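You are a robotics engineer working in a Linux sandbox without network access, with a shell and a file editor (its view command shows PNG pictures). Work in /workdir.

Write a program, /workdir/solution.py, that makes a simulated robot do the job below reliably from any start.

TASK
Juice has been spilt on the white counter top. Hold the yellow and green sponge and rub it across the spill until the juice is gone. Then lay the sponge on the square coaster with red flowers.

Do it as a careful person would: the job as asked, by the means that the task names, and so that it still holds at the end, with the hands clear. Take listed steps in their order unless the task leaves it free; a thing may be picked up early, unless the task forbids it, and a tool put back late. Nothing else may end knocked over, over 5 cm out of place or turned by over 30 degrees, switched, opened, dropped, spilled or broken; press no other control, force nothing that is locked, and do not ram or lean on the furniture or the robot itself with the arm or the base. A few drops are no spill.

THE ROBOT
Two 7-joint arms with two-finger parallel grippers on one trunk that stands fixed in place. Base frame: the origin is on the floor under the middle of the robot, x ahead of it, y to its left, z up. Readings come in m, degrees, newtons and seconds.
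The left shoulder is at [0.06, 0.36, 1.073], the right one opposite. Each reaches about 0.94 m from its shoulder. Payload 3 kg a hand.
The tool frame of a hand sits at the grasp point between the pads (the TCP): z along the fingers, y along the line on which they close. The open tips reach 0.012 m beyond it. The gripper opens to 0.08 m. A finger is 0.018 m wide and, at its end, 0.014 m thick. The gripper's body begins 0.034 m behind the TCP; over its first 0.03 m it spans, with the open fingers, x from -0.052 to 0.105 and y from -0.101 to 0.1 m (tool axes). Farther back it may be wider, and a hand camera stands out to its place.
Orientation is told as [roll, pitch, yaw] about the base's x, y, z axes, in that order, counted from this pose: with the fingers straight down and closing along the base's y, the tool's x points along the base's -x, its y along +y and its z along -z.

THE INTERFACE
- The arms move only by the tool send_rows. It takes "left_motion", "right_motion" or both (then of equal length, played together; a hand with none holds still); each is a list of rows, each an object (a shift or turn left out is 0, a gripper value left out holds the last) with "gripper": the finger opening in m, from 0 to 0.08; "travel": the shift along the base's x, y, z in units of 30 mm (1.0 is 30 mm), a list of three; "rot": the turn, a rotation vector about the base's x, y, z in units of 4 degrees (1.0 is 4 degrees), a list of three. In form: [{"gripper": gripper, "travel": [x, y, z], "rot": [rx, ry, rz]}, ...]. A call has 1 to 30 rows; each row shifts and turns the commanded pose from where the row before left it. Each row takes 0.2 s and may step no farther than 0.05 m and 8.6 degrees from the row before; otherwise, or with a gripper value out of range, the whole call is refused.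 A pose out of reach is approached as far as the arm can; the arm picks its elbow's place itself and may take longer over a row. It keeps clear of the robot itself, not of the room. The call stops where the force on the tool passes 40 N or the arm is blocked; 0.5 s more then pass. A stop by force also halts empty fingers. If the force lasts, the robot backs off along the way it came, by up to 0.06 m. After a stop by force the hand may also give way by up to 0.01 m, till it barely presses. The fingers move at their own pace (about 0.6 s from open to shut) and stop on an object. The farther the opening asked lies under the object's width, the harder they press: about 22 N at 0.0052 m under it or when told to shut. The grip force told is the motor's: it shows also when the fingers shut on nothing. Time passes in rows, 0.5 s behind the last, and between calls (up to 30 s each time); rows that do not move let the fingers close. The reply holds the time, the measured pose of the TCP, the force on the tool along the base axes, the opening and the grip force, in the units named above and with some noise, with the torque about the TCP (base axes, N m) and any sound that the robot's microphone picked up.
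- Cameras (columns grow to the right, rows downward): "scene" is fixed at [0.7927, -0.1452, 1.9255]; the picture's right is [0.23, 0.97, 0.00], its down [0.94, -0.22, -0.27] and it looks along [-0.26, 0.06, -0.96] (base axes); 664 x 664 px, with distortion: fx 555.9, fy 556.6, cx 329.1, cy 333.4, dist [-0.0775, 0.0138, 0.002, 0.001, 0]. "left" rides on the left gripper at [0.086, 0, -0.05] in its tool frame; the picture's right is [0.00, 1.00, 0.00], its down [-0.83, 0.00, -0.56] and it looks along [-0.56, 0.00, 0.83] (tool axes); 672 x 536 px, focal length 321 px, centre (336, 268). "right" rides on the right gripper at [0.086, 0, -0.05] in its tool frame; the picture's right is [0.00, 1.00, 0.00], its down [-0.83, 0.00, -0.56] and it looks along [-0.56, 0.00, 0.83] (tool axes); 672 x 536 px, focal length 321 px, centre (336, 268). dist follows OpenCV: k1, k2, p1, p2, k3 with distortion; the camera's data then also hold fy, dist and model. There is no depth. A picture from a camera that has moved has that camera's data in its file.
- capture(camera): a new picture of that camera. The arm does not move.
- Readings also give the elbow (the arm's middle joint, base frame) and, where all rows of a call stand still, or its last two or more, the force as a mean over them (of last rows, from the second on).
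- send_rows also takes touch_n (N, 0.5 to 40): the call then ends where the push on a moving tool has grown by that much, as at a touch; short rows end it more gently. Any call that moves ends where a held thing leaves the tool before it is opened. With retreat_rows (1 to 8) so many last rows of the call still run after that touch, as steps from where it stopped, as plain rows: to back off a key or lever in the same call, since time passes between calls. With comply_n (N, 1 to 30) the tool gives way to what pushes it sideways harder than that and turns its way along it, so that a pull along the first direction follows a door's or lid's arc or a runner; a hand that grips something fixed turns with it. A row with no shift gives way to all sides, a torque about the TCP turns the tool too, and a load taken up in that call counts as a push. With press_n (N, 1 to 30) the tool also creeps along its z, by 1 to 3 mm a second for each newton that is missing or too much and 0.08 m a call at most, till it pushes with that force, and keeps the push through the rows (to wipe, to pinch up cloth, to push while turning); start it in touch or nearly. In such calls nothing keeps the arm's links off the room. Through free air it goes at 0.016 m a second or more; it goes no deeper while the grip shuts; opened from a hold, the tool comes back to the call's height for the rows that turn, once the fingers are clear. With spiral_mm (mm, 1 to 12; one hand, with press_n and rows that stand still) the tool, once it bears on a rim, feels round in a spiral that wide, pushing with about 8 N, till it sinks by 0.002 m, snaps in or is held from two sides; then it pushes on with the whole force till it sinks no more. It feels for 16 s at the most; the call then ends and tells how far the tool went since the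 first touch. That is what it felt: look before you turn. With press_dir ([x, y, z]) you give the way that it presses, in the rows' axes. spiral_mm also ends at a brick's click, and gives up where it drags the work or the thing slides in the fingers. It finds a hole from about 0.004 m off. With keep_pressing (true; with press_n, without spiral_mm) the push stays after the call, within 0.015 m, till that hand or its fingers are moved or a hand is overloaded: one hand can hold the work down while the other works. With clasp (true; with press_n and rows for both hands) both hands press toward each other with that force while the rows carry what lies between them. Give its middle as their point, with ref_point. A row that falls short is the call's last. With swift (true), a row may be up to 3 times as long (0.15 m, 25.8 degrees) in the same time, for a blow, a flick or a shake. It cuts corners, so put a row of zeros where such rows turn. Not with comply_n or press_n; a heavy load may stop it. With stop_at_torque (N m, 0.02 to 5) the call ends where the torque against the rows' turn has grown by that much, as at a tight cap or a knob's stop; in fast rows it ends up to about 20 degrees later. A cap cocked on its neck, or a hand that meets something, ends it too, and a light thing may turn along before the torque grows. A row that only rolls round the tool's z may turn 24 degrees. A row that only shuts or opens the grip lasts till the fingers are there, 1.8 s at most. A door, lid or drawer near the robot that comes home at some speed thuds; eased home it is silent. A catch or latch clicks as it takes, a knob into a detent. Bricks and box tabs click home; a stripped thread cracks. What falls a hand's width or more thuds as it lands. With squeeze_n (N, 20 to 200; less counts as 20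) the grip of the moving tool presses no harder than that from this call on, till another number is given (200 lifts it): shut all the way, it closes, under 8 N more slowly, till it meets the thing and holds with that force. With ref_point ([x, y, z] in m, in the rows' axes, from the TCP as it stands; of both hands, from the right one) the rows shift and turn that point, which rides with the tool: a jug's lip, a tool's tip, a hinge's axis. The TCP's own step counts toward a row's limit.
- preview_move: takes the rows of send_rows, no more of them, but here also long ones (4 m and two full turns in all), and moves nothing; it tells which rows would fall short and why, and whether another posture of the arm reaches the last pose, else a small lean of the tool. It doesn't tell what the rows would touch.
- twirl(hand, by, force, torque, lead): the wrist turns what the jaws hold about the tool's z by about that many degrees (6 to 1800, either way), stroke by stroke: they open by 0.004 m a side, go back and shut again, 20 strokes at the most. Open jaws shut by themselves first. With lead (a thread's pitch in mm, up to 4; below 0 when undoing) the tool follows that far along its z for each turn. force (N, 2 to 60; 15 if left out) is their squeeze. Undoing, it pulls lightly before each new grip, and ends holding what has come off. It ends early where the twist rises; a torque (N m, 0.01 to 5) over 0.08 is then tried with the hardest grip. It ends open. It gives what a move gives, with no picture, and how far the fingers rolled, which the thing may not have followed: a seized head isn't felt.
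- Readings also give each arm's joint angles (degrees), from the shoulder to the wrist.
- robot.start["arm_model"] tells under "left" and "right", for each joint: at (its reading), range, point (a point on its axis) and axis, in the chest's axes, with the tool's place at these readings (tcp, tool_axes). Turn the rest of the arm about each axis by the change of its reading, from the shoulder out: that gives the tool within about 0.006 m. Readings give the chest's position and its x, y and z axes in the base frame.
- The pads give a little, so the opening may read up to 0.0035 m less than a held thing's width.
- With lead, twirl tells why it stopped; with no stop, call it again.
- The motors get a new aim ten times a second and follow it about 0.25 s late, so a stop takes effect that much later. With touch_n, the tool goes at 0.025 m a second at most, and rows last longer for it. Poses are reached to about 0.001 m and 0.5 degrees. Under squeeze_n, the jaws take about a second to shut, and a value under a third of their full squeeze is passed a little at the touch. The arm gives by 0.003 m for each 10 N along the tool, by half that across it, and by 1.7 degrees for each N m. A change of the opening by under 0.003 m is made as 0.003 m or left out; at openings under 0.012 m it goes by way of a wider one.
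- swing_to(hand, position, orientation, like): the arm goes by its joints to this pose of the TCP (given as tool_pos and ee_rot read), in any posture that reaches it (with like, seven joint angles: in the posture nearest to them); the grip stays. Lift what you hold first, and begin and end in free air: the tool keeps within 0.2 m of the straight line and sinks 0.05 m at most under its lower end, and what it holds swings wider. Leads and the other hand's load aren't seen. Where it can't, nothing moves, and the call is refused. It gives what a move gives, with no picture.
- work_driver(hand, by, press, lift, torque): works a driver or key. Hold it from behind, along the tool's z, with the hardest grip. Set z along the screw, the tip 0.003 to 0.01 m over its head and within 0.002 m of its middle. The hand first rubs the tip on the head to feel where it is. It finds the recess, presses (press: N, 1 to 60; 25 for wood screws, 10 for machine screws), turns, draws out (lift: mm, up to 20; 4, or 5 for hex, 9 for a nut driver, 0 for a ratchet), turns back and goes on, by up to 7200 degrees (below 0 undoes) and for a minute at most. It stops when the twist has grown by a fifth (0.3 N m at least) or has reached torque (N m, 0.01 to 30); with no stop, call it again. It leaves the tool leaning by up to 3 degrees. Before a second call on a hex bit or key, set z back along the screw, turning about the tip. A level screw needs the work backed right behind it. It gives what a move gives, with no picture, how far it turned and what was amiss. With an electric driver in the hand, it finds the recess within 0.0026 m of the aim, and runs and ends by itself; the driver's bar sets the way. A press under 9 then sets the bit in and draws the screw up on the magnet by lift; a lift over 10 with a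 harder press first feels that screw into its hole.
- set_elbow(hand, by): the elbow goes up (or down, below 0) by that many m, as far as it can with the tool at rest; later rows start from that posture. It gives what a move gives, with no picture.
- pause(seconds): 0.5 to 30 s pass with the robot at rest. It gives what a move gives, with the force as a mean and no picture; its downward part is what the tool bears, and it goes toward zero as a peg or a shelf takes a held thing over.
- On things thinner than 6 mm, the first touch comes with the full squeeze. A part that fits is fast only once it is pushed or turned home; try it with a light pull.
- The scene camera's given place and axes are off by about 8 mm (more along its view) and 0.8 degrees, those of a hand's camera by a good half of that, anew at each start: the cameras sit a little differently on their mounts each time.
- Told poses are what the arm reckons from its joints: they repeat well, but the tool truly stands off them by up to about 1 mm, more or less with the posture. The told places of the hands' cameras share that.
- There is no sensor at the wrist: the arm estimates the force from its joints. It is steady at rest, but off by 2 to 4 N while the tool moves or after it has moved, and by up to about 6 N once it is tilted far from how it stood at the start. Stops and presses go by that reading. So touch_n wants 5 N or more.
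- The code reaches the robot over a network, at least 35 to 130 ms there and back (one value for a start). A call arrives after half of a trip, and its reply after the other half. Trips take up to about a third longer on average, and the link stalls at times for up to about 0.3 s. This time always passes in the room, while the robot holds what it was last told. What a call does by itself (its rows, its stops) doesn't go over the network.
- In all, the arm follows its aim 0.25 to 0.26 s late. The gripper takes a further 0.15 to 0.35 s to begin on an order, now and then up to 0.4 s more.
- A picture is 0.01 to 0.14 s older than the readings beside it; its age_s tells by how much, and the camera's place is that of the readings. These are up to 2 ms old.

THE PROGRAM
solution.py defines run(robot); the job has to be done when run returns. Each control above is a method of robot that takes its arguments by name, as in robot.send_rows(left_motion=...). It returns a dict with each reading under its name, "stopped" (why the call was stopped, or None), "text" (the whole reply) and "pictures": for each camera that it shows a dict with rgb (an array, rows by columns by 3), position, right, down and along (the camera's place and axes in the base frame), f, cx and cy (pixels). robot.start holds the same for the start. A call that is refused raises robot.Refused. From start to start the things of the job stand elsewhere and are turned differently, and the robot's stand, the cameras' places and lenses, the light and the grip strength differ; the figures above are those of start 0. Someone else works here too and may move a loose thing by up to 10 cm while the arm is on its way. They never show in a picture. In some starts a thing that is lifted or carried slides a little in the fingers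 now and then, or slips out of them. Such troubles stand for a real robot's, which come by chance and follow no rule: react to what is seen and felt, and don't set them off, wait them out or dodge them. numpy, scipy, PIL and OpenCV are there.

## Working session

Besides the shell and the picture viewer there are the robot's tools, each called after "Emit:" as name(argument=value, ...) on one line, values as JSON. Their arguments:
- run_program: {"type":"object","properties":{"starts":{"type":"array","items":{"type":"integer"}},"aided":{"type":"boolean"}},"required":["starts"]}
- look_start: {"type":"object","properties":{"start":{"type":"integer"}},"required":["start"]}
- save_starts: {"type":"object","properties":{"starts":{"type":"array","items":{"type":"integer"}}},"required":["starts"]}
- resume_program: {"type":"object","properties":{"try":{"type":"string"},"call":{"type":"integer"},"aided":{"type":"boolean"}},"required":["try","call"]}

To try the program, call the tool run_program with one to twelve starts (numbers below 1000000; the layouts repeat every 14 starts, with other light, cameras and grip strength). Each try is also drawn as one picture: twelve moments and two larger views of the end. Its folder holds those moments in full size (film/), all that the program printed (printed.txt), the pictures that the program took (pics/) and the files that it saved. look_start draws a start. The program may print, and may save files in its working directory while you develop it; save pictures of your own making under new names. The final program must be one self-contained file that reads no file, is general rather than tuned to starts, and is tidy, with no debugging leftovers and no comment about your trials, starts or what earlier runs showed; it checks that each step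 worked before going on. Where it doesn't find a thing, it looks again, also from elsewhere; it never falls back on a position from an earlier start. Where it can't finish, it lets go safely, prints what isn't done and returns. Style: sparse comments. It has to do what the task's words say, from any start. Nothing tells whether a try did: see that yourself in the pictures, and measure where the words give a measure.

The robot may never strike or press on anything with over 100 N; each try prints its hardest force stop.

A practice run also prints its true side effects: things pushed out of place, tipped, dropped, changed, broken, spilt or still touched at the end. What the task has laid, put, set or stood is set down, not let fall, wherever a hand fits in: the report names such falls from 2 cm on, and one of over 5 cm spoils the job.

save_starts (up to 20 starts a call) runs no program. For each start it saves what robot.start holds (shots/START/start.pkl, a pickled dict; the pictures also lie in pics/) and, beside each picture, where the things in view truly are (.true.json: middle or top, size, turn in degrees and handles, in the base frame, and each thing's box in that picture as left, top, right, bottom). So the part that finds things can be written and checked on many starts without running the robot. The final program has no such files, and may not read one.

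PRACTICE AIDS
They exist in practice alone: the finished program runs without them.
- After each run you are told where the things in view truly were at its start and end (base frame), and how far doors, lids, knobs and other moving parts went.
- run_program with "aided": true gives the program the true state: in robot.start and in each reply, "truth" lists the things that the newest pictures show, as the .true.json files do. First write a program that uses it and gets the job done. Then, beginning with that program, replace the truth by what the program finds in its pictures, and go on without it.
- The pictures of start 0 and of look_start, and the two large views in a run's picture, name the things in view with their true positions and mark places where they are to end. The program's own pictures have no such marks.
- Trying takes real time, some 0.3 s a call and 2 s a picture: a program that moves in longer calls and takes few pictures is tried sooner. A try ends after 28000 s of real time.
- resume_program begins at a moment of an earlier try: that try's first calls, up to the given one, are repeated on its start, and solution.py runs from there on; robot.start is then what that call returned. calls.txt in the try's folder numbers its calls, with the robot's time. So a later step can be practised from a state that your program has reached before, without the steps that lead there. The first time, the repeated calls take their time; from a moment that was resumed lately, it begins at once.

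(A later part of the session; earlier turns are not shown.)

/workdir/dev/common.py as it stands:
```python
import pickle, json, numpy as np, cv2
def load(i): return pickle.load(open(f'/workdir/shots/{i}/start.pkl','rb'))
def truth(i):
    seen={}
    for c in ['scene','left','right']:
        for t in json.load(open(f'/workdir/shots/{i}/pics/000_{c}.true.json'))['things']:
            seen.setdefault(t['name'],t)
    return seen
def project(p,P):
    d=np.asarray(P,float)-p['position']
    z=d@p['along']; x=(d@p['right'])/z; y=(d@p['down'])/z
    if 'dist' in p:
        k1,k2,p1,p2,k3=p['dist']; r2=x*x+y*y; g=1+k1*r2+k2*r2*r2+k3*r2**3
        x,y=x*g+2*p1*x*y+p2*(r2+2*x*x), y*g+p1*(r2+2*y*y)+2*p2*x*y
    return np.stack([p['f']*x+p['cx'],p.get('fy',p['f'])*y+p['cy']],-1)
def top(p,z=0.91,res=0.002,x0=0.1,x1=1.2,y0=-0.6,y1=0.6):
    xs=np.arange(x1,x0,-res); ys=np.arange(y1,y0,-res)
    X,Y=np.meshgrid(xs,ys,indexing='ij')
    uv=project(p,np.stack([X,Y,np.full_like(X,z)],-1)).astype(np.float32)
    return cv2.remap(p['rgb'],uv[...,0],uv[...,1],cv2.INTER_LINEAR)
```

View /tmp/m0.png

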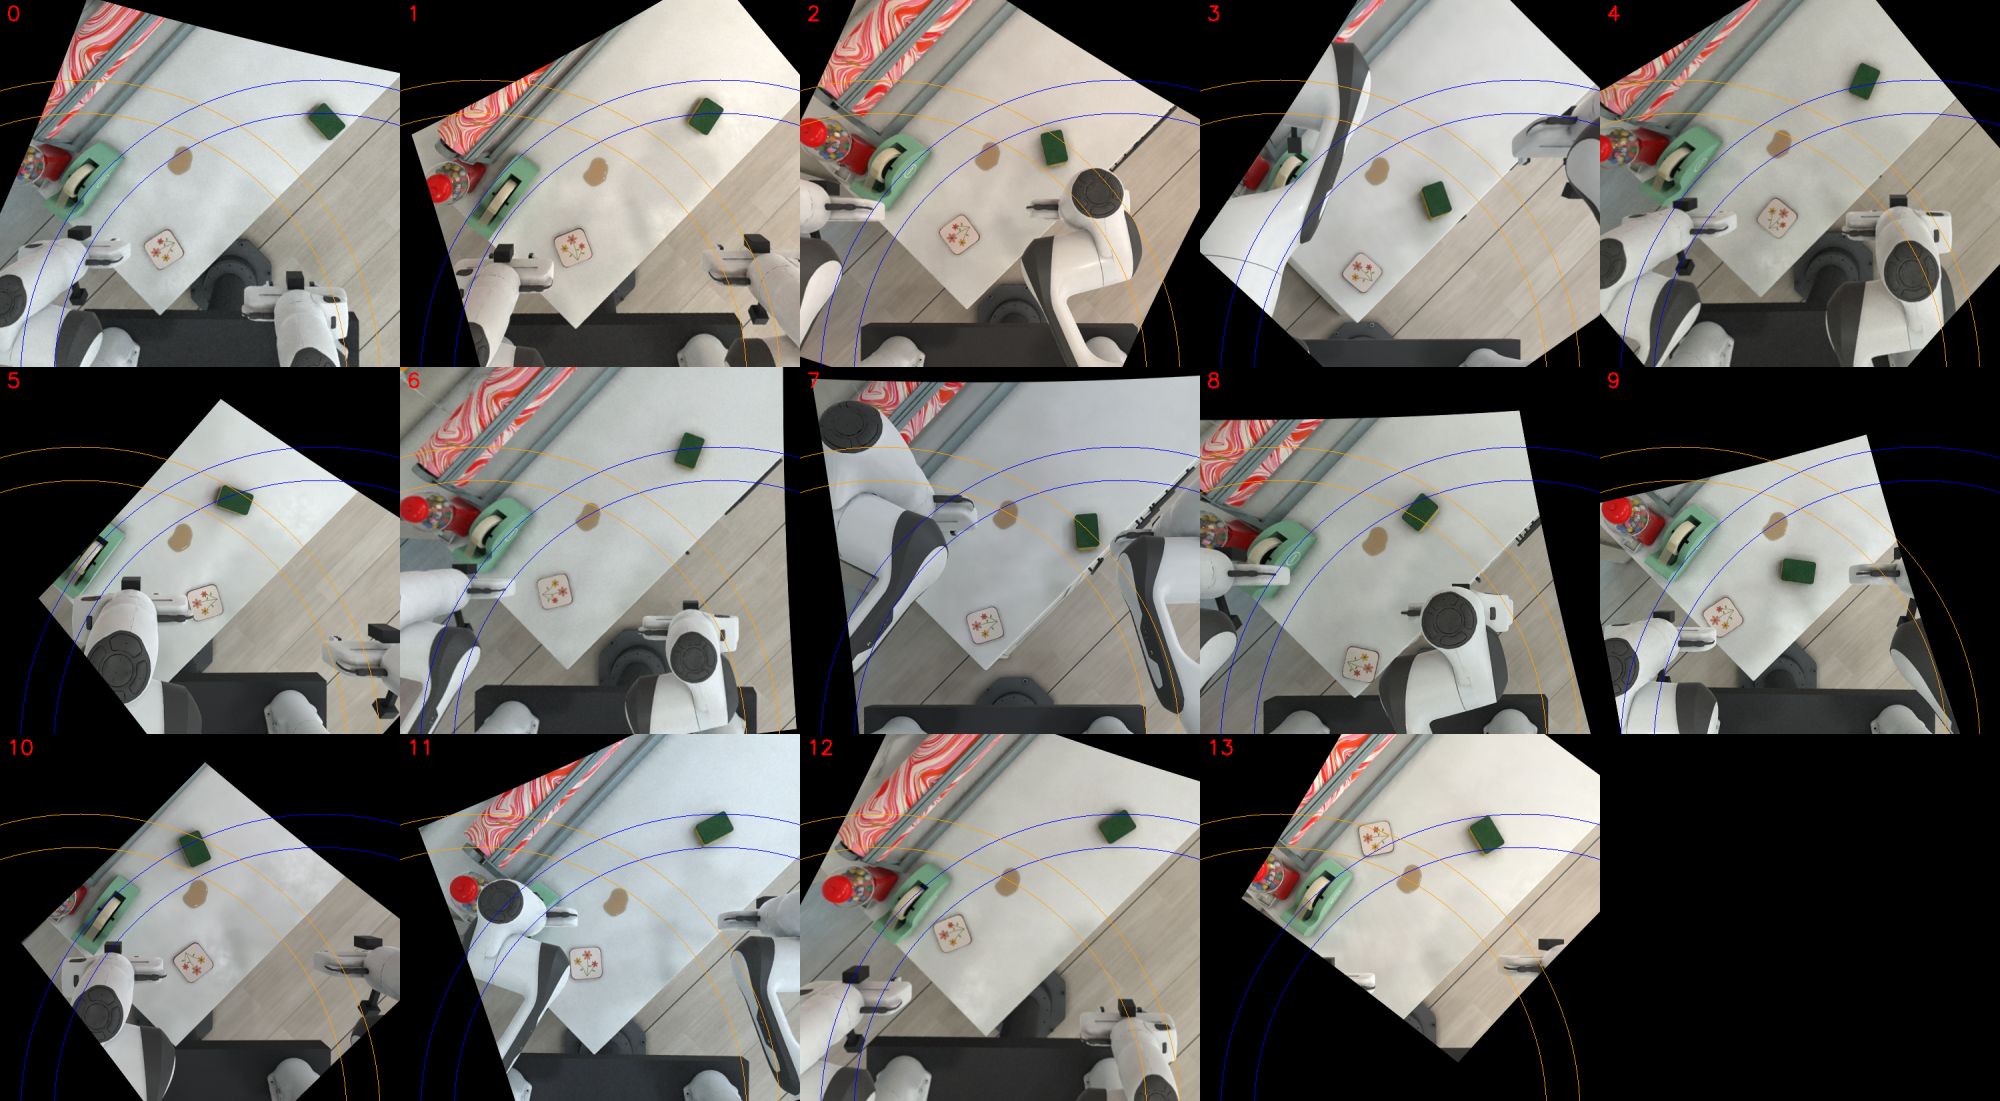

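```bash
cd /workdir && cat > dev/base.py <<'EOF'
import numpy as np, cv2, pickle
from scipy.spatial.transform import Rotation as Rot
R0=np.diag([-1.,1,-1])
def Rz(a): return Rot.from_euler('z',a,degrees=True).as_matrix()
def Ry(a): return Rot.from_euler('y',a,degrees=True).as_matrix()
def Rx(a): return Rot.from_euler('x',a,degrees=True).as_matrix()
class Arm:
    def __init__(s,robot,hand): s.r=robot; s.h=hand; s.last=robot.start
    @property
    def p(s): return np.array(s.last[s.h+'_tool_pos'])
    @property
    def R(s): return Rot.from_euler('xyz',s.last[s.h+'_ee_rot'],degrees=True).as_matrix()@R0
    def rows(s,p,R=None,step=0.04,turn=8,p0=None,Ra=None,big=False):
        p0=s.p if p0 is None else p0; Ra=s.R if Ra is None else Ra
        d=np.array(p)-p0; w=np.zeros(3) if R is None else Rot.from_matrix(R@Ra.T).as_rotvec(degrees=True)
        n=int(max(1,np.ceil(np.linalg.norm(d)/step),np.ceil(np.linalg.norm(w)/turn)))
        return [dict(travel=list(map(float,d/n/0.03)),rot=list(map(float,w/n/4))) for _ in range(n)]
    def send(s,rows,**k):
        for i in range(0,len(rows),30):
            s.last=s.r.send_rows(**{s.h+'_motion':rows[i:i+30]},**k)
            if s.last['stopped']: break
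        s.say(); return s.last
    def say(s):
        l=s.last;h=s.h
        print(round(l['time'],1),h,l[h+'_tool_pos'],l[h+'_ee_rot'],'F',l[h+'_ft_force'],'T',l[h+'_wrist_torque'],'g',l[h+'_grip_width'],l[h+'_grip_force'],'q',l[h+'_joint angles'],l['stopped'],list(l.get('pictures',{})))
    def go(s,p,R=None,step=0.04,**k): return s.send(s.rows(p,R,step),**k)
    def grip(s,w,**k): return s.send([dict(gripper=w)],**k)
EOF
cat dev/base.py > solution.py; cat >> solution.py <<'EOF'
def run(robot):
    a=Arm(robot,'right'); b=Arm(robot,'left')
    sp=[t for t in robot.start['truth'] if t['name']=='sponge'] if isinstance(robot.start['truth'],list) else None
    print(str(robot.start['truth'])[:600])
    for r,tilt in [(0.76,0),(0.78,0),(0.80,0),(0.82,0),(0.84,20),(0.86,20),(0.88,20),(0.88,35),(0.9,35),(0.92,35)]:
        rows=a.rows([0.06+r,-0.36,0.93],Ry(-tilt)@R0)
        o=robot.preview_move(right_motion=rows); print(r,tilt,{k:v for k,v in o.items()})
    b.go([0.40,0.33,1.25],Rz(-45)@R0)
    print(b.last['text'])
    c=np.array([0.592,-0.119,0.91]); R=Rz(20)@R0
    a.go(c+[0,0,0.12],R); o=robot.capture(camera='right'); print(o['text'], str(o.get('truth'))[:400])
    s=[t for t in o['truth'] if t['name']=='sponge'][0]; c[:2]=s['centre'][:2]
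    a.go(c+[0,0,0.022],R,0.02); robot.capture(camera='right')
    for w in [0.06,0.055,0.05,0.045,0.04]:
        a.grip(w)
    robot.capture(camera='right');robot.capture(camera='left')
    a.go(c+[0,0,0.06],R,0.02); o=robot.capture(camera='right'); print([t for t in o['truth'] if t['name']=='sponge'])
    sp=np.array([0.69,0.07,0.91]); R=Rz(35)@R0
    a.go(sp+[-0.07,-0.05,0.04],R); robot.capture(camera='scene');robot.capture(camera='left')
    for z in [0.026,0.023,0.021,0.019,0.017]:
        a.go(sp+[-0.07,-0.05,z],R); a.send([{},{},{}])
    o=robot.capture(camera='left'); print([t for t in o['truth'] if t['name']=='sponge'])
    a.go(sp+[0.01,0.01,0.019],R,0.015);robot.capture(camera='left')
    a.go(sp+[-0.10,-0.07,0.019],R,0.015);robot.capture(camera='left');robot.capture(camera='right');robot.capture(camera='scene')
    a.go(sp+[0.02,0.01,0.019],R,0.015)
    a.go(sp+[-0.10,-0.07,0.019],R,0.015);robot.capture(camera='left');robot.capture(camera='right');robot.capture(camera='scene')
    a.go(sp+[-0.10,-0.07,0.05],R,0.015)
    c=np.array([0.378,0.1,0.914]); R=Rz(49)@R0
    a.go(c+[0,0,0.045],R); a.go(c+[0,0,0.022],R,0.01); a.grip(0.08); a.go(c+[0,0,0.15],R); robot.capture(camera='right')
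EOF
```

```text
(no output)
```

Emit:
run_program(starts=[3], aided=true)

```text
start 3: the program ran to its end; ended at 40 s after 55 calls; force stops 0; side effects: none; picture: runs/003_start3/film.png
truly, at the start (base frame, m): sponge middle [0.592, -0.119, 0.926]; floral coaster middle [0.378, 0.1, 0.912], turned -41.0 degrees; gumball machine lid middle [0.688, 0.439, 1.107], turned -123.0 degrees; tape end middle [0.589, 0.348, 1.016], its own corners [[0.627, 0.335, 1.032], [0.566, 0.38, 1.003], [0.551, 0.36, 1.003], [0.612, 0.315, 1.032]], 100% lying open; tape hub middle [0.639, 0.311, 0.989], turned 54.0 degrees; tape roll middle [0.639, 0.311, 0.988], turned 54.0 degrees; gumball middle [0.697, 0.399, 1.028], turned -45.0 degrees; gumball middle [0.681, 0.404, 1.021], turned -45.0 degrees; gumball middle [0.695, 0.414, 1.031], turned -45.0 degrees; gumball middle [0.667, 0.41, 1.022], turned -45.0 degrees; gumball middle [0.71, 0.407, 1.027], turned -45.0 degrees; gumball middle [0.657, 0.422, 1.021], turned -45.0 degrees; gumball middle [0.699, 0.409, 1.017], turned -45.0 degrees; gumball middle [0.706, 0.424, 1.03], turned -45.0 degrees; gumball middle [0.725, 0.42, 1.033], turned -45.0 degrees; gumball middle [0.695, 0.434, 1.033], turned -45.0 degrees
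truly, at the end (base frame, m): sponge middle [0.378, 0.101, 0.931]; floral coaster middle [0.378, 0.099, 0.912], turned -40.0 degrees; tape end middle [0.589, 0.348, 1.016], its own corners [[0.627, 0.335, 1.032], [0.566, 0.38, 1.003], [0.551, 0.36, 1.003], [0.612, 0.315, 1.032]], 100% lying open; gumball machine lid middle [0.688, 0.439, 1.107], turned -123.0 degrees; tape hub middle [0.639, 0.311, 0.989], turned 54.0 degrees; tape roll middle [0.639, 0.311, 0.988], turned 54.0 degrees; tape dispenser middle [0.633, 0.315, 0.961], turned -36.0 degrees; gumball middle [0.657, 0.422, 1.021], turned -45.0 degrees; gumball middle [0.652, 0.455, 1.026], turned -45.0 degrees; gumball middle [0.667, 0.41, 1.022], turned -45.0 degrees; gumball middle [0.656, 0.442, 1.02], turned -45.0 degrees; gumball middle [0.668, 0.443, 1.029], turned -45.0 degrees; gumball middle [0.663, 0.432, 1.011], turned -45.0 degrees; gumball middle [0.681, 0.404, 1.021], turned -45.0 degrees; gumball middle [0.661, 0.467, 1.025], turned -45.0 degrees; gumball middle [0.671, 0.463, 1.035], turned -45.0 degrees
 -0.09, 0.06] g 0.0412 7.1 q [21.7, 31.4, 14.6, 96.2, -9.6, 53.7, 4.8] None []
19.3 right [0.6195, 0.0197, 0.9315] [-0.1, 0.1, 35.1] F [-1.3, 1.5, 0.7] T [-0.03, -0.09, 0.07] g 0.0415 7.0 q [21.6, 31.4, 14.6, 96.2, -9.6, 53.7, 4.8] None []
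20.1 right [0.6203, 0.0202, 0.9302] [0.3, 0.2, 35.1] F [-3.3, -0.2, 3.7] T [0.04, -0.18, 0.0] g 0.0415 7.2 q [21.4, 31.8, 14.8, 95.8, -9.2, 53.8, 4.5] None []
21.2 right [0.6204, 0.02, 0.9301] [0.3, 0.2, 35.1] F [-3.5, 0.1, 3.6] T [0.08, -0.16, -0.01] g 0.0415 7.4 q [21.4, 31.8, 14.8, 95.8, -9.2, 53.8, 4.5] None []
21.9 right [0.6203, 0.0203, 0.9289] [0.0, -0.5, 35.1] F [-3.8, -0.1, 6.4] T [0.1, -0.17, -0.04] g 0.0415 8.2 q [21.6, 31.6, 14.6, 96.5, -9.6, 52.6, 4.8] None []
23.1 right [0.6202, 0.0204, 0.9289] [0.0, -0.5, 35.1] F [-3.6, -0.1, 6.1] T [0.1, -0.2, -0.02] g 0.0415 8.6 q [21.6, 31.6, 14.6, 96.5, -9.6, 52.6, 4.8] None []
[{'name': 'sponge', 'centre': [0.62, 0.021, 0.926], 'corners': [[0.638, 0.07, 0.913], [0.567, 0.021, 0.913], [0.601, -0.029, 0.913], [0.672, 0.02, 0.913]], 'top_z': 0.943}]
25.3 right [0.6992, 0.0788, 0.928] [-0.2, 0.3, 34.9] F [-3.0, -2.6, 4.8] T [0.09, 0.04, -0.02] g 0.0412 7.1 q [27.2, 53.2, 12.8, 58.9, -11.1, 69.3, 4.0] None []
27.7 right [0.5915, 0.0009, 0.9285] [0.3, -0.2, 34.9] F [0.7, 1.8, 4.5] T [0.04, 0.03, -0.05] g 0.0412 6.9 q [20.3, 26.1, 15.1, 105.5, -8.3, 49.4, 4.4] None []
30.5 right [0.7079, 0.0783, 0.9285] [-0.1, 0.2, 34.9] F [-3.0, -2.8, 4.3] T [0.09, -0.08, -0.05] g 0.0412 7.3 q [27.4, 55.5, 12.4, 54.6, -10.9, 71.1, 3.2] None []
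33.0 right [0.5905, 0.0009, 0.9287] [-0.1, 0.0, 34.9] F [0.9, -0.1, 3.1] T [0.25, 0.01, 0.01] g 0.0412 7.3 q [20.9, 25.9, 14.7, 105.6, -8.5, 49.5, 4.8] None []
34.4 right [0.5899, 0.0005, 0.9586] [-0.1, 0.0, 35.4] F [-1.7, 0.3, -0.2] T [-0.03, -0.02, -0.06] g 0.0412 6.6 q [20.4, 23.3, 15.3, 104.7, -7.6, 53.0, 3.7] None []
36.1 right [0.3777, 0.0998, 0.9597] [0.1, 0.1, 49.0] F [-1.4, 0.3, -0.1] T [0.07, -0.04, 0.02] g 0.0412 7.2 q [30.6, 10.9, 25.2, 123.3, -6.2, 47.1, 10.6] None []
37.2 right [0.3788, 0.1006, 0.9368] [0.3, -0.2, 49.0] F [0.0, 1.2, -0.3] T [-0.08, 0.19, 0.07] g 0.0412 7.0 q [30.9, 13.3, 24.8, 124.2, -7.6, 43.7, 11.6] None []
38.4 right [0.3784, 0.1006, 0.9357] [0.3, -0.1, 49.0] F [-0.6, 1.7, -0.8] T [-0.13, 0.14, 0.03] g 0.08 0.1 q [30.9, 13.4, 24.7, 124.3, -7.7, 43.6, 11.6] None []
39.8 right [0.378, 0.0993, 1.065] [-0.1, 0.1, 49.0] F [-1.0, -0.3, 0.1] T [0.05, 0.06, 0.03] g 0.08 0.1 q [29.6, 2.5, 26.1, 116.7, -1.4, 61.2, 7.3] None []
```

```bash
cd /workdir/runs/003_start3; ls . pics film; cut -c1-700 printed.txt | head -60; cat calls.txt | head -20
```

```text
.:
calls.txt
film
film.png
pics
printed.txt
solution.py

film:
00_0s.png
01_6s.png
02_11s.png
03_13s.png
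04_19s.png
05_25s.png
06_25s.png
07_28s.png
08_33s.png
09_33s.png
10_38s.png
11_40s.png

pics:
000_left.json
000_left.png
000_right.json
000_right.png
000_scene.json
000_scene.png
013_right.json
013_right.png
016_right.json
016_right.png
022_right.json
022_right.png
023_left.json
023_left.png
026_right.json
026_right.png
028_scene.json
028_scene.png
029_left.json
029_left.png
041_left.json
041_left.png
044_left.json
044_left.png
046_left.json
046_left.png
047_right.json
047_right.png
048_scene.json
048_scene.png
052_left.json
052_left.png
053_right.json
053_right.png
054_scene.json
054_scene.png
061_right.json
061_right.png
[{'name': 'sponge', 'centre': [0.592, -0.119, 0.926], 'corners': [[0.624, -0.076, 0.913], [0.54, -0.106, 0.913], [0.559, -0.163, 0.913], [0.644, -0.133, 0.927]], 'top_z': 0.942}, {'name': 'floral coaster', 'centre': [0.378, 0.1, 0.912], 'size': [0.095, 0.095, 0.004], 'yaw': -41.0, 'tilt': 0, 'foot_top_z': [0.91, 0.914]}, {'name': 'gumball machine lid', 'centre': [0.688, 0.439, 1.107], 'size': [0.07, 0.068, 0.023], 'yaw': -123.0, 'tilt': 0, 'foot_top_z': [1.095, 1.118]}, {'name': 'tape end', 'centre': [0.589, 0.348, 1.016], 'corners': [[0.627, 0.335, 1.032], [0.566, 0.38, 1.003], [0.551, 0.36, 
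0.76 0 {'stopped': None, 'text': 'every row is in reach', 'every row is in reach': '', 'truth': [{'name': 'sponge', 'centre': [0.592, -0.119, 0.926], 'corners': [[0.624, -0.076, 0.913], [0.54, -0.106, 0.913], [0.559, -0.163, 0.913], [0.644, -0.133, 0.927]], 'top_z': 0.942}, {'name': 'floral coaster', 'centre': [0.378, 0.1, 0.912], 'size': [0.095, 0.095, 0.004], 'yaw': -41.0, 'tilt': 0, 'foot_top_z': [0.91, 0.914]}, {'name': 'gumball machine lid', 'centre': [0.688, 0.439, 1.107], 'size': [0.07, 0.068, 0.023], 'yaw': -123.0, 'tilt': 0, 'foot_top_z': [1.095, 1.118]}, {'name': 'tape end', 'centre': [0.589, 0.348, 1.016], 'corners': [[0.627, 0.335, 1.032], [0.566, 0.38, 1.003], [0.551, 0.36, 1.00
0.78 0 {'stopped': None, 'text': 'every row is in reach', 'every row is in reach': '', 'truth': [{'name': 'sponge', 'centre': [0.592, -0.119, 0.926], 'corners': [[0.624, -0.076, 0.913], [0.54, -0.106, 0.913], [0.559, -0.163, 0.913], [0.644, -0.133, 0.927]], 'top_z': 0.942}, {'name': 'floral coaster', 'centre': [0.378, 0.1, 0.912], 'size': [0.095, 0.095, 0.004], 'yaw': -41.0, 'tilt': 0, 'foot_top_z': [0.91, 0.914]}, {'name': 'gumball machine lid', 'centre': [0.688, 0.439, 1.107], 'size': [0.07, 0.068, 0.023], 'yaw': -123.0, 'tilt': 0, 'foot_top_z': [1.095, 1.118]}, {'name': 'tape end', 'centre': [0.589, 0.348, 1.016], 'corners': [[0.627, 0.335, 1.032], [0.566, 0.38, 1.003], [0.551, 0.36, 1.00
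0.8 0 {'stopped': None, 'text': 'every row is in reach', 'every row is in reach': '', 'truth': [{'name': 'sponge', 'centre': [0.592, -0.119, 0.926], 'corners': [[0.624, -0.076, 0.913], [0.54, -0.106, 0.913], [0.559, -0.163, 0.913], [0.644, -0.133, 0.927]], 'top_z': 0.942}, {'name': 'floral coaster', 'centre': [0.378, 0.1, 0.912], 'size': [0.095, 0.095, 0.004], 'yaw': -41.0, 'tilt': 0, 'foot_top_z': [0.91, 0.914]}, {'name': 'gumball machine lid', 'centre': [0.688, 0.439, 1.107], 'size': [0.07, 0.068, 0.023], 'yaw': -123.0, 'tilt': 0, 'foot_top_z': [1.095, 1.118]}, {'name': 'tape end', 'centre': [0.589, 0.348, 1.016], 'corners': [[0.627, 0.335, 1.032], [0.566, 0.38, 1.003], [0.551, 0.36, 1.003
0.82 0 {'stopped': None, 'text': 'right hand would fall short: row 12 (row 12: the arm is stretched; short by 0.024 m and 0.0 degrees; no clear posture reaches the last pose from here; it does with the tool turned by [21.0, -21.0, 0.0] degrees about the base axes)', 'right hand would fall short': 'row 12 (row 12: the arm is stretched; short by 0.024 m and 0.0 degrees; no clear posture reaches the last pose from here; it does with the tool turned by [21.0, -21.0, 0.0] degrees about the base axes)', 'truth': [{'name': 'sponge', 'centre': [0.592, -0.119, 0.926], 'corners': [[0.624, -0.076, 0.913], [0.54, -0.106, 0.913], [0.559, -0.163, 0.913], [0.644, -0.133, 0.927]], 'top_z': 0.942}, {'name': 
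0.84 20 {'stopped': None, 'text': 'every row is in reach', 'every row is in reach': '', 'truth': [{'name': 'sponge', 'centre': [0.592, -0.119, 0.926], 'corners': [[0.624, -0.076, 0.913], [0.54, -0.106, 0.913], [0.559, -0.163, 0.913], [0.644, -0.133, 0.927]], 'top_z': 0.942}, {'name': 'floral coaster', 'centre': [0.378, 0.1, 0.912], 'size': [0.095, 0.095, 0.004], 'yaw': -41.0, 'tilt': 0, 'foot_top_z': [0.91, 0.914]}, {'name': 'gumball machine lid', 'centre': [0.688, 0.439, 1.107], 'size': [0.07, 0.068, 0.023], 'yaw': -123.0, 'tilt': 0, 'foot_top_z': [1.095, 1.118]}, {'name': 'tape end', 'centre': [0.589, 0.348, 1.016], 'corners': [[0.627, 0.335, 1.032], [0.566, 0.38, 1.003], [0.551, 0.36, 1.0
0.86 20 {'stopped': None, 'text': 'every row is in reach', 'every row is in reach': '', 'truth': [{'name': 'sponge', 'centre': [0.592, -0.119, 0.926], 'corners': [[0.624, -0.076, 0.913], [0.54, -0.106, 0.913], [0.559, -0.163, 0.913], [0.644, -0.133, 0.927]], 'top_z': 0.942}, {'name': 'floral coaster', 'centre': [0.378, 0.1, 0.912], 'size': [0.095, 0.095, 0.004], 'yaw': -41.0, 'tilt': 0, 'foot_top_z': [0.91, 0.914]}, {'name': 'gumball machine lid', 'centre': [0.688, 0.439, 1.107], 'size': [0.07, 0.068, 0.023], 'yaw': -123.0, 'tilt': 0, 'foot_top_z': [1.095, 1.118]}, {'name': 'tape end', 'centre': [0.589, 0.348, 1.016], 'corners': [[0.627, 0.335, 1.032], [0.566, 0.38, 1.003], [0.551, 0.36, 1.0
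0.88 20 {'stopped': None, 'text': 'right hand would fall short: row 13 (row 13: the arm is stretched; short by 0.011 m and 0.0 degrees; no clear posture reaches the last pose from here)', 'right hand would fall short': 'row 13 (row 13: the arm is stretched; short by 0.011 m and 0.0 degrees; no clear posture reaches the last pose from here)', 'truth': [{'name': 'sponge', 'centre': [0.592, -0.119, 0.926], 'corners': [[0.624, -0.076, 0.913], [0.54, -0.106, 0.913], [0.559, -0.163, 0.913], [0.644, -0.133, 0.927]], 'top_z': 0.942}, {'name': 'floral coaster', 'centre': [0.378, 0.1, 0.912], 'size': [0.095, 0.095, 0.004], 'yaw': -41.0, 'tilt': 0, 'foot_top_z': [0.91, 0.914]}, {'name': 'gumball machin
0.88 35 {'stopped': None, 'text': 'every row is in reach', 'every row is in reach': '', 'truth': [{'name': 'sponge', 'centre': [0.592, -0.119, 0.926], 'corners': [[0.624, -0.076, 0.913], [0.54, -0.106, 0.913], [0.559, -0.163, 0.913], [0.644, -0.133, 0.927]], 'top_z': 0.942}, {'name': 'floral coaster', 'centre': [0.378, 0.1, 0.912], 'size': [0.095, 0.095, 0.004], 'yaw': -41.0, 'tilt': 0, 'foot_top_z': [0.91, 0.914]}, {'name': 'gumball machine lid', 'centre': [0.688, 0.439, 1.107], 'size': [0.07, 0.068, 0.023], 'yaw': -123.0, 'tilt': 0, 'foot_top_z': [1.095, 1.118]}, {'name': 'tape end', 'centre': [0.589, 0.348, 1.016], 'corners': [[0.627, 0.335, 1.032], [0.566, 0.38, 1.003], [0.551, 0.36, 1.0
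0.9 35 {'stopped': None, 'text': 'every row is in reach', 'every row is in reach': '', 'truth': [{'name': 'sponge', 'centre': [0.592, -0.119, 0.926], 'corners': [[0.624, -0.076, 0.913], [0.54, -0.106, 0.913], [0.559, -0.163, 0.913], [0.644, -0.133, 0.927]], 'top_z': 0.942}, {'name': 'floral coaster', 'centre': [0.378, 0.1, 0.912], 'size': [0.095, 0.095, 0.004], 'yaw': -41.0, 'tilt': 0, 'foot_top_z': [0.91, 0.914]}, {'name': 'gumball machine lid', 'centre': [0.688, 0.439, 1.107], 'size': [0.07, 0.068, 0.023], 'yaw': -123.0, 'tilt': 0, 'foot_top_z': [1.095, 1.118]}, {'name': 'tape end', 'centre': [0.589, 0.348, 1.016], 'corners': [[0.627, 0.335, 1.032], [0.566, 0.38, 1.003], [0.551, 0.36, 1.00
0.92 35 {'stopped': None, 'text': 'right hand would fall short: row 14 (row 14: the arm is stretched; short by 0.014 m and 1.0 degrees; no clear posture reaches the last pose from here)', 'right hand would fall short': 'row 14 (row 14: the arm is stretched; short by 0.014 m and 1.0 degrees; no clear posture reaches the last pose from here)', 'truth': [{'name': 'sponge', 'centre': [0.592, -0.119, 0.926], 'corners': [[0.624, -0.076, 0.913], [0.54, -0.106, 0.913], [0.559, -0.163, 0.913], [0.644, -0.133, 0.927]], 'top_z': 0.942}, {'name': 'floral coaster', 'centre': [0.378, 0.1, 0.912], 'size': [0.095, 0.095, 0.004], 'yaw': -41.0, 'tilt': 0, 'foot_top_z': [0.91, 0.914]}, {'name': 'gumball machin
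2.6 left [0.3989, 0.3304, 1.2498] [0.0, -0.2, -45.1] F [0.0, 0.0, -1.1] T [0.3, 0.03, 0.07] g 0.08 0.0 q [9.3, -38.5, -3.0, 128.1, -1.7, 90.2, -38.1] None []
time: 2.6
left_tool_pos: [0.3989, 0.3304, 1.2498]
left_ee_rot: [0.0, -0.2, -45.1]
left_ft_force: [0.0, 0.0, -1.1]
left_wrist_torque: [0.3, 0.03, 0.07]
left_grip_width: 0.08
left_grip_force: 0.0
left_joint angles: [9.3, -38.5, -3.0, 128.1, -1.7, 90.2, -38.1]
left_elbow: [-0.0701, 0.3861, 1.3721]
right_tool_pos: [0.5628, -0.244, 1.2248]
right_ee_rot: [0.0, 0.0, -0.1]
right_ft_force: [-0.4, -0.4, -1.2]
right_wrist_torque: [-0.04, 0.03, -0.04]
right_grip_width: 0.08
right_grip_force: 0.0
right_joint angles: [7.0, -8.2, 5.5, 105.3, 0.8, 82.9, 12.4]
right_elbow: [0.0949, -0.3479, 1.3969]
left joints allow a turn about the tool's z of: [250.0, -240.0]
chest position: [-0.0002, 0.0001, 1.0729]
chest axes: [[1.0, 0.0002, 0.0001], [-0.0002, 1.0, -0.0001], [-0.0001, 0.0001, 1.0]]
4.3 right [0.5918, -0.1182, 1.0297] [0.0, -0.2, 20.0] F [0.2, 0.2, -0.7] T [0.13, 0.08, 0.01] g 0.08 0.0 q [13.2, 8.6, 11.7, 114.1, -2.0, 57.3, 5.8] None []
taken [{'name': 'sponge', 'centre': [0.592, -0.119, 0.926], 'corners': [[0.624, -0.076, 0.913], [0.54, -0.106, 0.913], [0.559, -0.163, 0.913], [0.644, -0.133, 0.927]], 'top_z': 0.942}, {'name': 'floral coaster', 'centre': [0.378, 0.1, 0.912], 'size': [0.095, 0.095, 0.004], 'yaw': -41.0, 'tilt': 0, 'foot_top_z': [0.91, 0.914]}, {'name': 'tape end', 'centre': [0.589, 0.348, 1.016], 'corners': [[0.627, 0.3
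5.9 right [0.5923, -0.1199, 0.932] [0.1, 0.2, 19.9] F [-1.9, -0.1, -0.2] T [-0.05, -0.18, 0.02] g 0.08 0.2 q [13.6, 16.5, 11.0, 118.9, -4.2, 45.1, 7.2] None []
7.3 right [0.5924, -0.1199, 0.9322] [0.1, 0.2, 19.9] F [-1.2, -0.2, -0.3] T [-0.02, -0.11, -0.02] g 0.0583 2.9 q [13.6, 16.5, 11.0, 118.9, -4.2, 45.1, 7.2] None []
8.2 right [0.5924, -0.1199, 0.9323] [0.1, 0.2, 19.9] F [-1.3, -0.3, -0.2] T [-0.01, -0.11, -0.01] g 0.0534 4.5 q [13.6, 16.4, 11.0, 118.9, -4.1, 45.1, 7.2] stopped in row 1 (right hand): the held thing left the tool; the commanded pose is now the measured one []
9.1 right [0.5925, -0.1199, 0.9324] [0.1, 0.2, 19.9] F [-1.2, -0.2, -0.1] T [-0.02, -0.1, -0.01] g 0.0487 5.5 q [13.6, 16.4, 11.0, 118.9, -4.1, 45.1, 7.1] stopped in row 1 (right hand): the held thing left the tool; the commanded pose is now the measured one []
10.1 right [0.5924, -0.1199, 0.9328] [0.1, 0.2, 19.9] F [-1.2, -0.2, -0.1] T [-0.02, -0.1, -0.01] g 0.0441 6.5 q [13.6, 16.4, 11.0, 118.9, -4.1, 45.2, 7.1] stopped in row 1 (right hand): the held thing left the tool; the commanded pose is now the measured one []
10.9 right [0.5924, -0.1199, 0.9332] [0.1, 0.2, 19.9] F [-1.1, -0.1, 0.1] T [-0.03, -0.12, 0.0] g 0.0325 10.6 q [13.6, 16.4, 11.0, 118.9, -4.1, 45.2, 7.1] stopped in row 1 (right hand): the held thing left the tool; the commanded pose is now the measured one []
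12.0 right [0.5919, -0.1193, 0.9704] [0.2, 0.1, 19.9] F [-0.9, 0.8, -0.9] T [0.0, 0.1, -0.05] g 0.0412 6.7 q [13.4, 12.9, 11.4, 117.6, -3.1, 49.9, 6.6] None []
[{'name': 'sponge', 'centre': [0.591, -0.119, 0.964], 'corners': [[0.622, -0.075, 0.951], [0.541, -0.104, 0.951], [0.561, -0.162, 0.951], [0.642, -0.134, 0.951]], 'top_z': 0.98}]
13.4 right [0.6205, 0.02, 0.9501] [-0.2, -0.2, 35.2] F [-1.7, -0.1, -1.2] T [0.04, -0.1, -0.05] g 0.0412 6.3 q [21.5, 30.1, 14.9, 95.5, -9.2, 55.4, 4.5] None []
14.4 right [0.6196, 0.0203, 0.9352] [0.0, -0.3, 35.1] F [-1.0, -1.1, 0.4] T [0.2, 0.0, -0.04] g 0.0412 6.4 q [21.6, 31.0, 14.7, 96.3, -9.4, 53.5, 4.8] None []
15.5 right [0.6199, 0.0203, 0.9355] [-0.1, 0.2, 35.1] F [-1.0, -2.2, 0.8] T [0.3, -0.02, -0.06] g 0.0412 6.8 q [21.7, 31.3, 14.7, 95.8, -9.5, 54.3, 4.8] None []
16.3 right [0.6197, 0.0203, 0.9332] [0.0, -0.3, 34.6] F [-0.4, 0.5, 0.3] T [-0.05, -0.05, -0.01] g 0.0412 6.8 q [21.6, 31.2, 14.6, 96.4, -9.4, 53.3, 5.3] None []
17.4 right [0.6198, 0.0203, 0.9332] [0.0, -0.3, 34.6] F [-0.5, 0.5, 0.1] T [-0.05, -0.04, -0.01] g 0.0412 6.6 q [21.6, 31.2, 14.6, 96.4, -9.4, 53.3, 5.2] None []
18.2 right [0.6196, 0.02, 0.9318] [-0.1, 0.1, 35.1] F [-1.3, 1.5, 0.7] T [-0.04, -0.09, 0.06] g 0.0412 7.1 q [21.7, 31.4, 14.6, 96.2, -9.6, 53.7, 4.8] None []
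19.3 right [0.6195, 0.0197, 0.9315] [-0.1, 0.1, 35.1] F [-1.3, 1.5, 0.7] T [-0.03, -0.09, 0.07] g 0.0415 7.0 q [21.6, 31.4, 14.6, 96.2, -9.6, 53.7, 4.8] None []
20.1 right [0.6203, 0.0202, 0.9302] [0.3, 0.2, 35.1] F [-3.3, -0.2, 3.7] T [0.04, -0.18, 0.0] g 0.0415 7.2 q [21.4, 31.8, 14.8, 95.8, -9.2, 53.8, 4.5] None []
21.2 right [0.6204, 0.02, 0.9301] [0.3, 0.2, 35.1] F [-3.5, 0.1, 3.6] T [0.08, -0.16, -0.01] g 0.0415 7.4 q [21.4, 31.8, 14.8, 95.8, -9.2, 53.8, 4.5] None []
21.9 right [0.6203, 0.0203, 0.9289] [0.0, -0.5, 35.1] F [-3.8, -0.1, 6.4] T [0.1, -0.17, -0.04] g 0.0415 8.2 q [21.6, 31.6, 14.6, 96.5, -9.6, 52.6, 4.8] None []
23.1 right [0.6202, 0.0204, 0.9289] [0.0, -0.5, 35.1] F [-3.6, -0.1, 6.1] T [0.1, -0.2, -0.02] g 0.0415 8.6 q [21.6, 31.6, 14.6, 96.5, -9.6, 52.6, 4.8] None []
[{'name': 'sponge', 'centre': [0.62, 0.021, 0.926], 'corners': [[0.638, 0.07, 0.913], [0.567, 0.021, 0.913], [0.601, -0.029, 0.913], [0.672, 0.02, 0.913]], 'top_z': 0.943}]
25.3 right [0.6992, 0.0788, 0.928] [-0.2, 0.3, 34.9] F [-3.0, -2.6, 4.8] T [0.09, 0.04, -0.02] g 0.0412 7.1 q [27.2, 53.2, 12.8, 58.9, -11.1, 69.3, 4.0] None []
27.7 right [0.5915, 0.0009, 0.9285] [0.3, -0.2, 34.9] F [0.7, 1.8, 4.5] T [0.04, 0.03, -0.05] g 0.0412 6.9 q [20.3, 26.1, 15.1, 105.5, -8.3, 49.4, 4.4] None []
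30.5 right [0.7079, 0.0783, 0.9285] [-0.1, 0.2, 34.9] F [-3.0, -2.8, 4.3] T [0.09, -0.08, -0.05] g 0.0412 7.3 q [27.4, 55.5, 12.4, 54.6, -10.9, 71.1, 3.2] None []
33.0 right [0.5905, 0.0009, 0.9287] [-0.1, 0.0, 34.9] F [0.9, -0.1, 3.1] T [0.25, 0.01, 0.01] g 0.0412 7.3 q [20.9, 25.9, 14.7, 105.6, -8.5, 49.5, 4.8] None []
34.4 right [0.5899, 0.0005, 0.9586] [-0.1, 0.0, 35.4] F [-1.7, 0.3, -0.2] T [-0.03, -0.02, -0.06] g 0.0412 6.6 q [20.4, 23.3, 15.3, 104.7, -7.6, 53.0, 3.7] None []
36.1 right [0.3777, 0.0998, 0.9597] [0.1, 0.1, 49.0] F [-1.4, 0.3, -0.1] T [0.07, -0.04, 0.02] g 0.0412 7.2 q [30.6, 10.9, 25.2, 123.3, -6.2, 47.1, 10.6] None []
1 0.1 s preview_move
2 0.2 s preview_move
3 0.2 s preview_move
4 0.3 s preview_move
5 0.3 s preview_move
6 0.3 s preview_move
7 0.4 s preview_move
8 0.4 s preview_move
9 0.5 s preview_move
10 0.5 s preview_move
11 2.6 s send_rows
12 4.3 s send_rows
13 4.4 s capture
14 5.9 s send_rows
15 6.0 s capture
16 7.3 s send_rows
17 8.2 s send_rows
18 9.1 s send_rows
19 10.1 s send_rows
20 10.9 s send_rows
```

View /workdir/runs/003_start3/film.png

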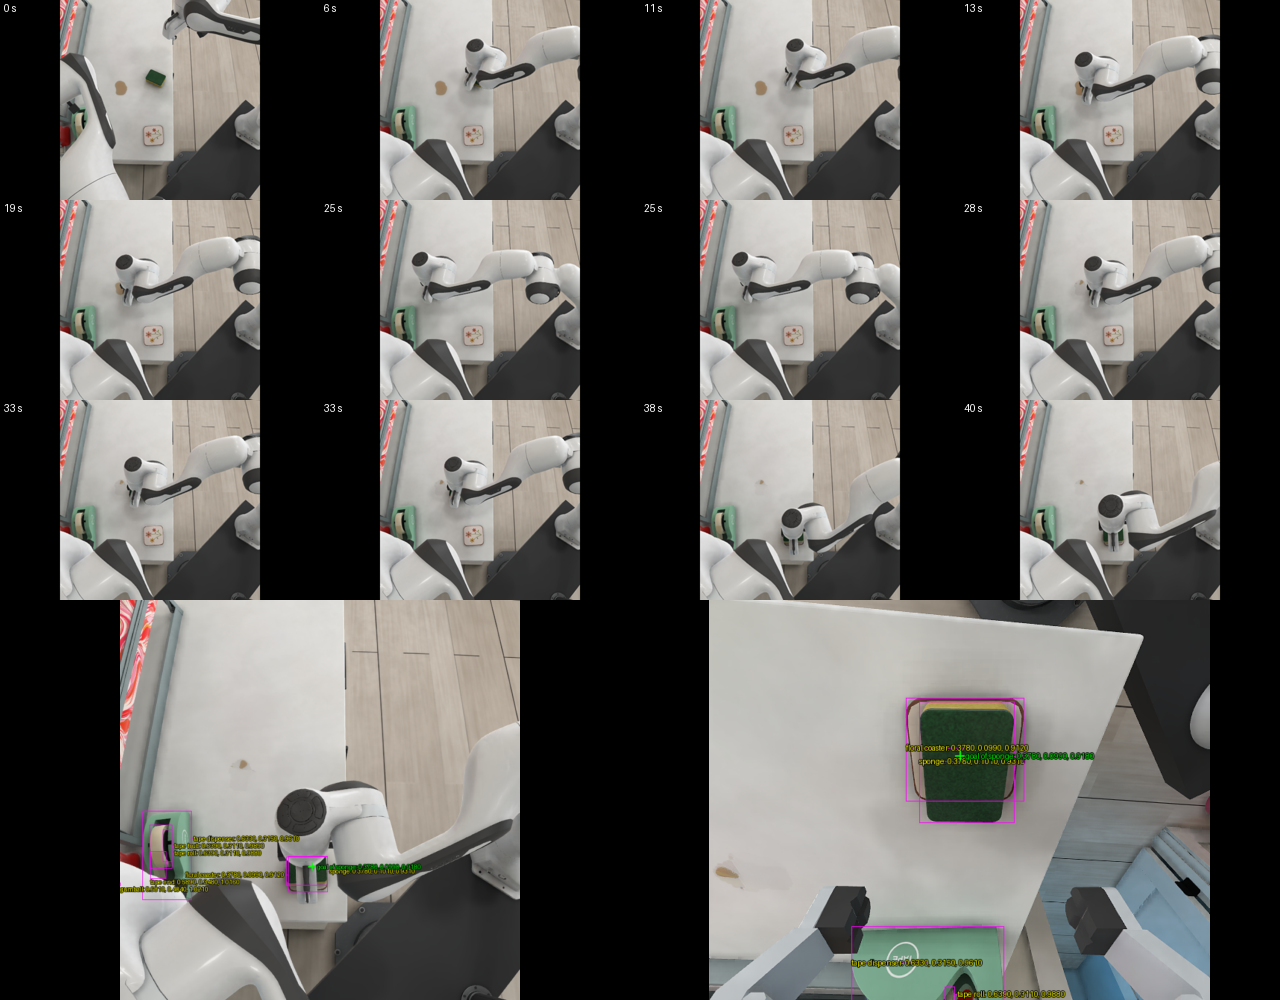

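```bash
cd /workdir; cat > dev/mont.py <<'EOF'
import sys,cv2,numpy as np,os
cols=int(sys.argv[1]); w=int(sys.argv[2]); fs=sys.argv[3:]
ims=[]
for f in fs:
    im=cv2.imread(f); h=int(w*536/672); s=min(w/im.shape[1],h/im.shape[0]); im=cv2.resize(im,None,fx=s,fy=s,interpolation=cv2.INTER_AREA)
    o=np.zeros((h,w,3),np.uint8); o[:min(h,im.shape[0]),:min(w,im.shape[1])]=im[:h,:w]
    cv2.putText(o,os.path.basename(f)[:-4],(5,18),0,0.6,(0,0,255),2); ims.append(o)
while len(ims)%cols: ims.append(ims[0]*0)
cv2.imwrite('/tmp/m.png',np.vstack([np.hstack(ims[k:k+cols]) for k in range(0,len(ims),cols)]))
EOF
cd runs/003_start3/pics; python3 /workdir/dev/mont.py 3 600 013_right.png 016_right.png 026_right.png 029_left.png 041_left.png 046_left.png 047_right.png 052_left.png 053_right.png
```

```text
(no output)
```

View /tmp/m.png

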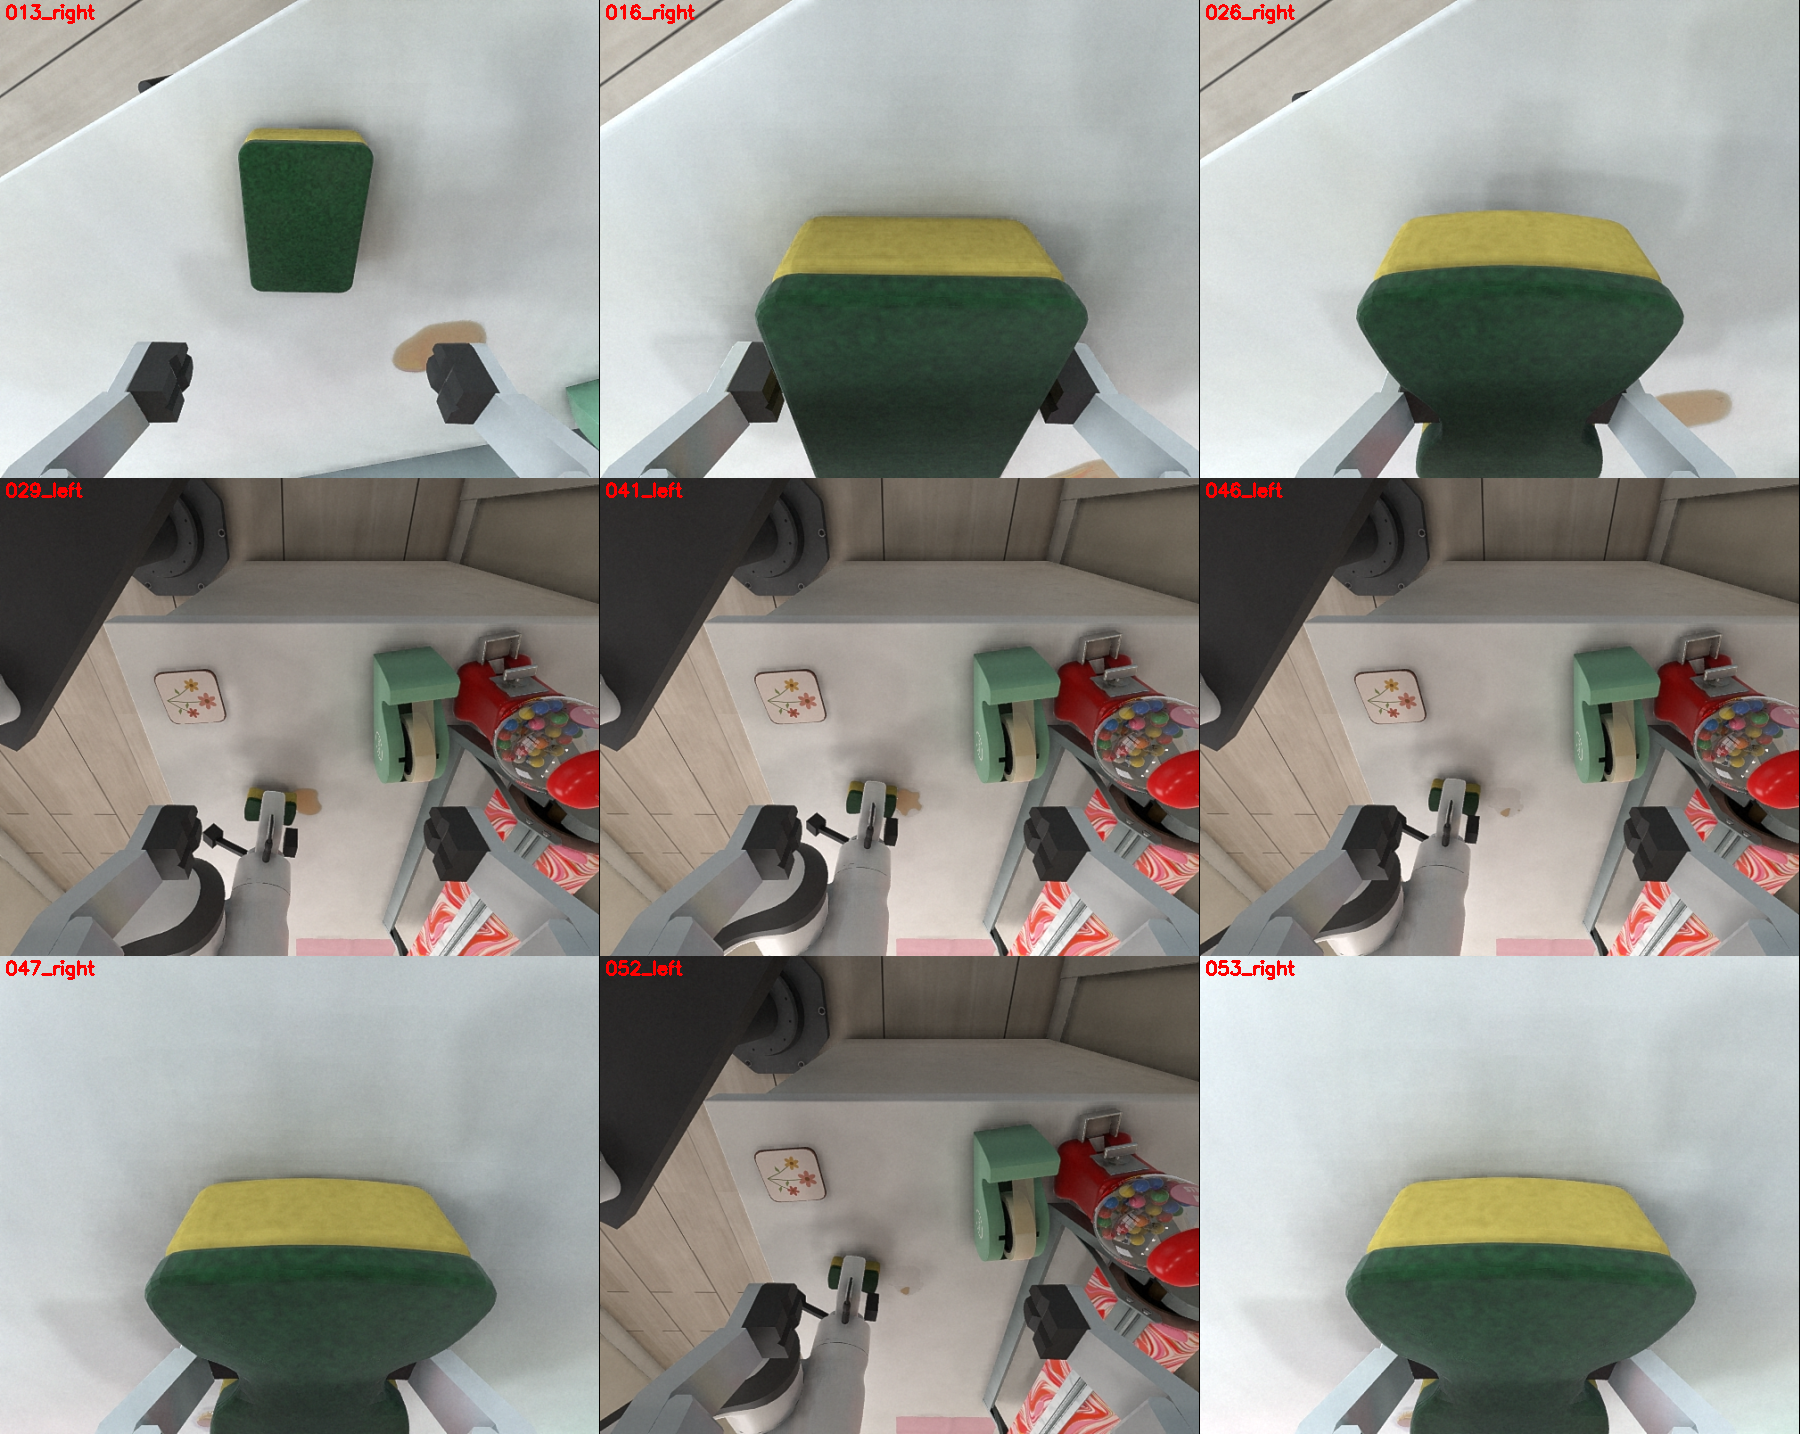

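```bash
cd /workdir/dev; cat >> common.py <<'EOF'
def pic(path):
    p=json.load(open(path[:-4]+'.json'))
    for k in ('position','right','down','along','dist'):
        if k in p: p[k]=np.array(p[k],float)
    p['rgb']=cv2.imread(path)[...,::-1].copy(); return p
EOF
python3 -c "
from common import *
d='/workdir/runs/003_start3/pics/'
A=[];B=[]
for n in ['000_scene','041_left','046_left','052_left','054_scene','061_right']:
    p=pic(d+n+'.png'); t=top(p,res=0.0007,x0=0.58,x1=0.80,y0=-0.03,y1=0.19).astype(np.float32)+1
    A.append(t[...,::-1]); t=cv2.GaussianBlur(t,(0,0),2)
    c=np.log(t[...,0]/t[...,2]); c-=np.median(c); B.append(np.dstack([np.clip(64+c*1200,0,255)]*3))
cv2.imwrite('/tmp/m.png',np.vstack([np.hstack(A),np.hstack(B)]).clip(0,255).astype(np.uint8))
"
```

```text
(no output)
```

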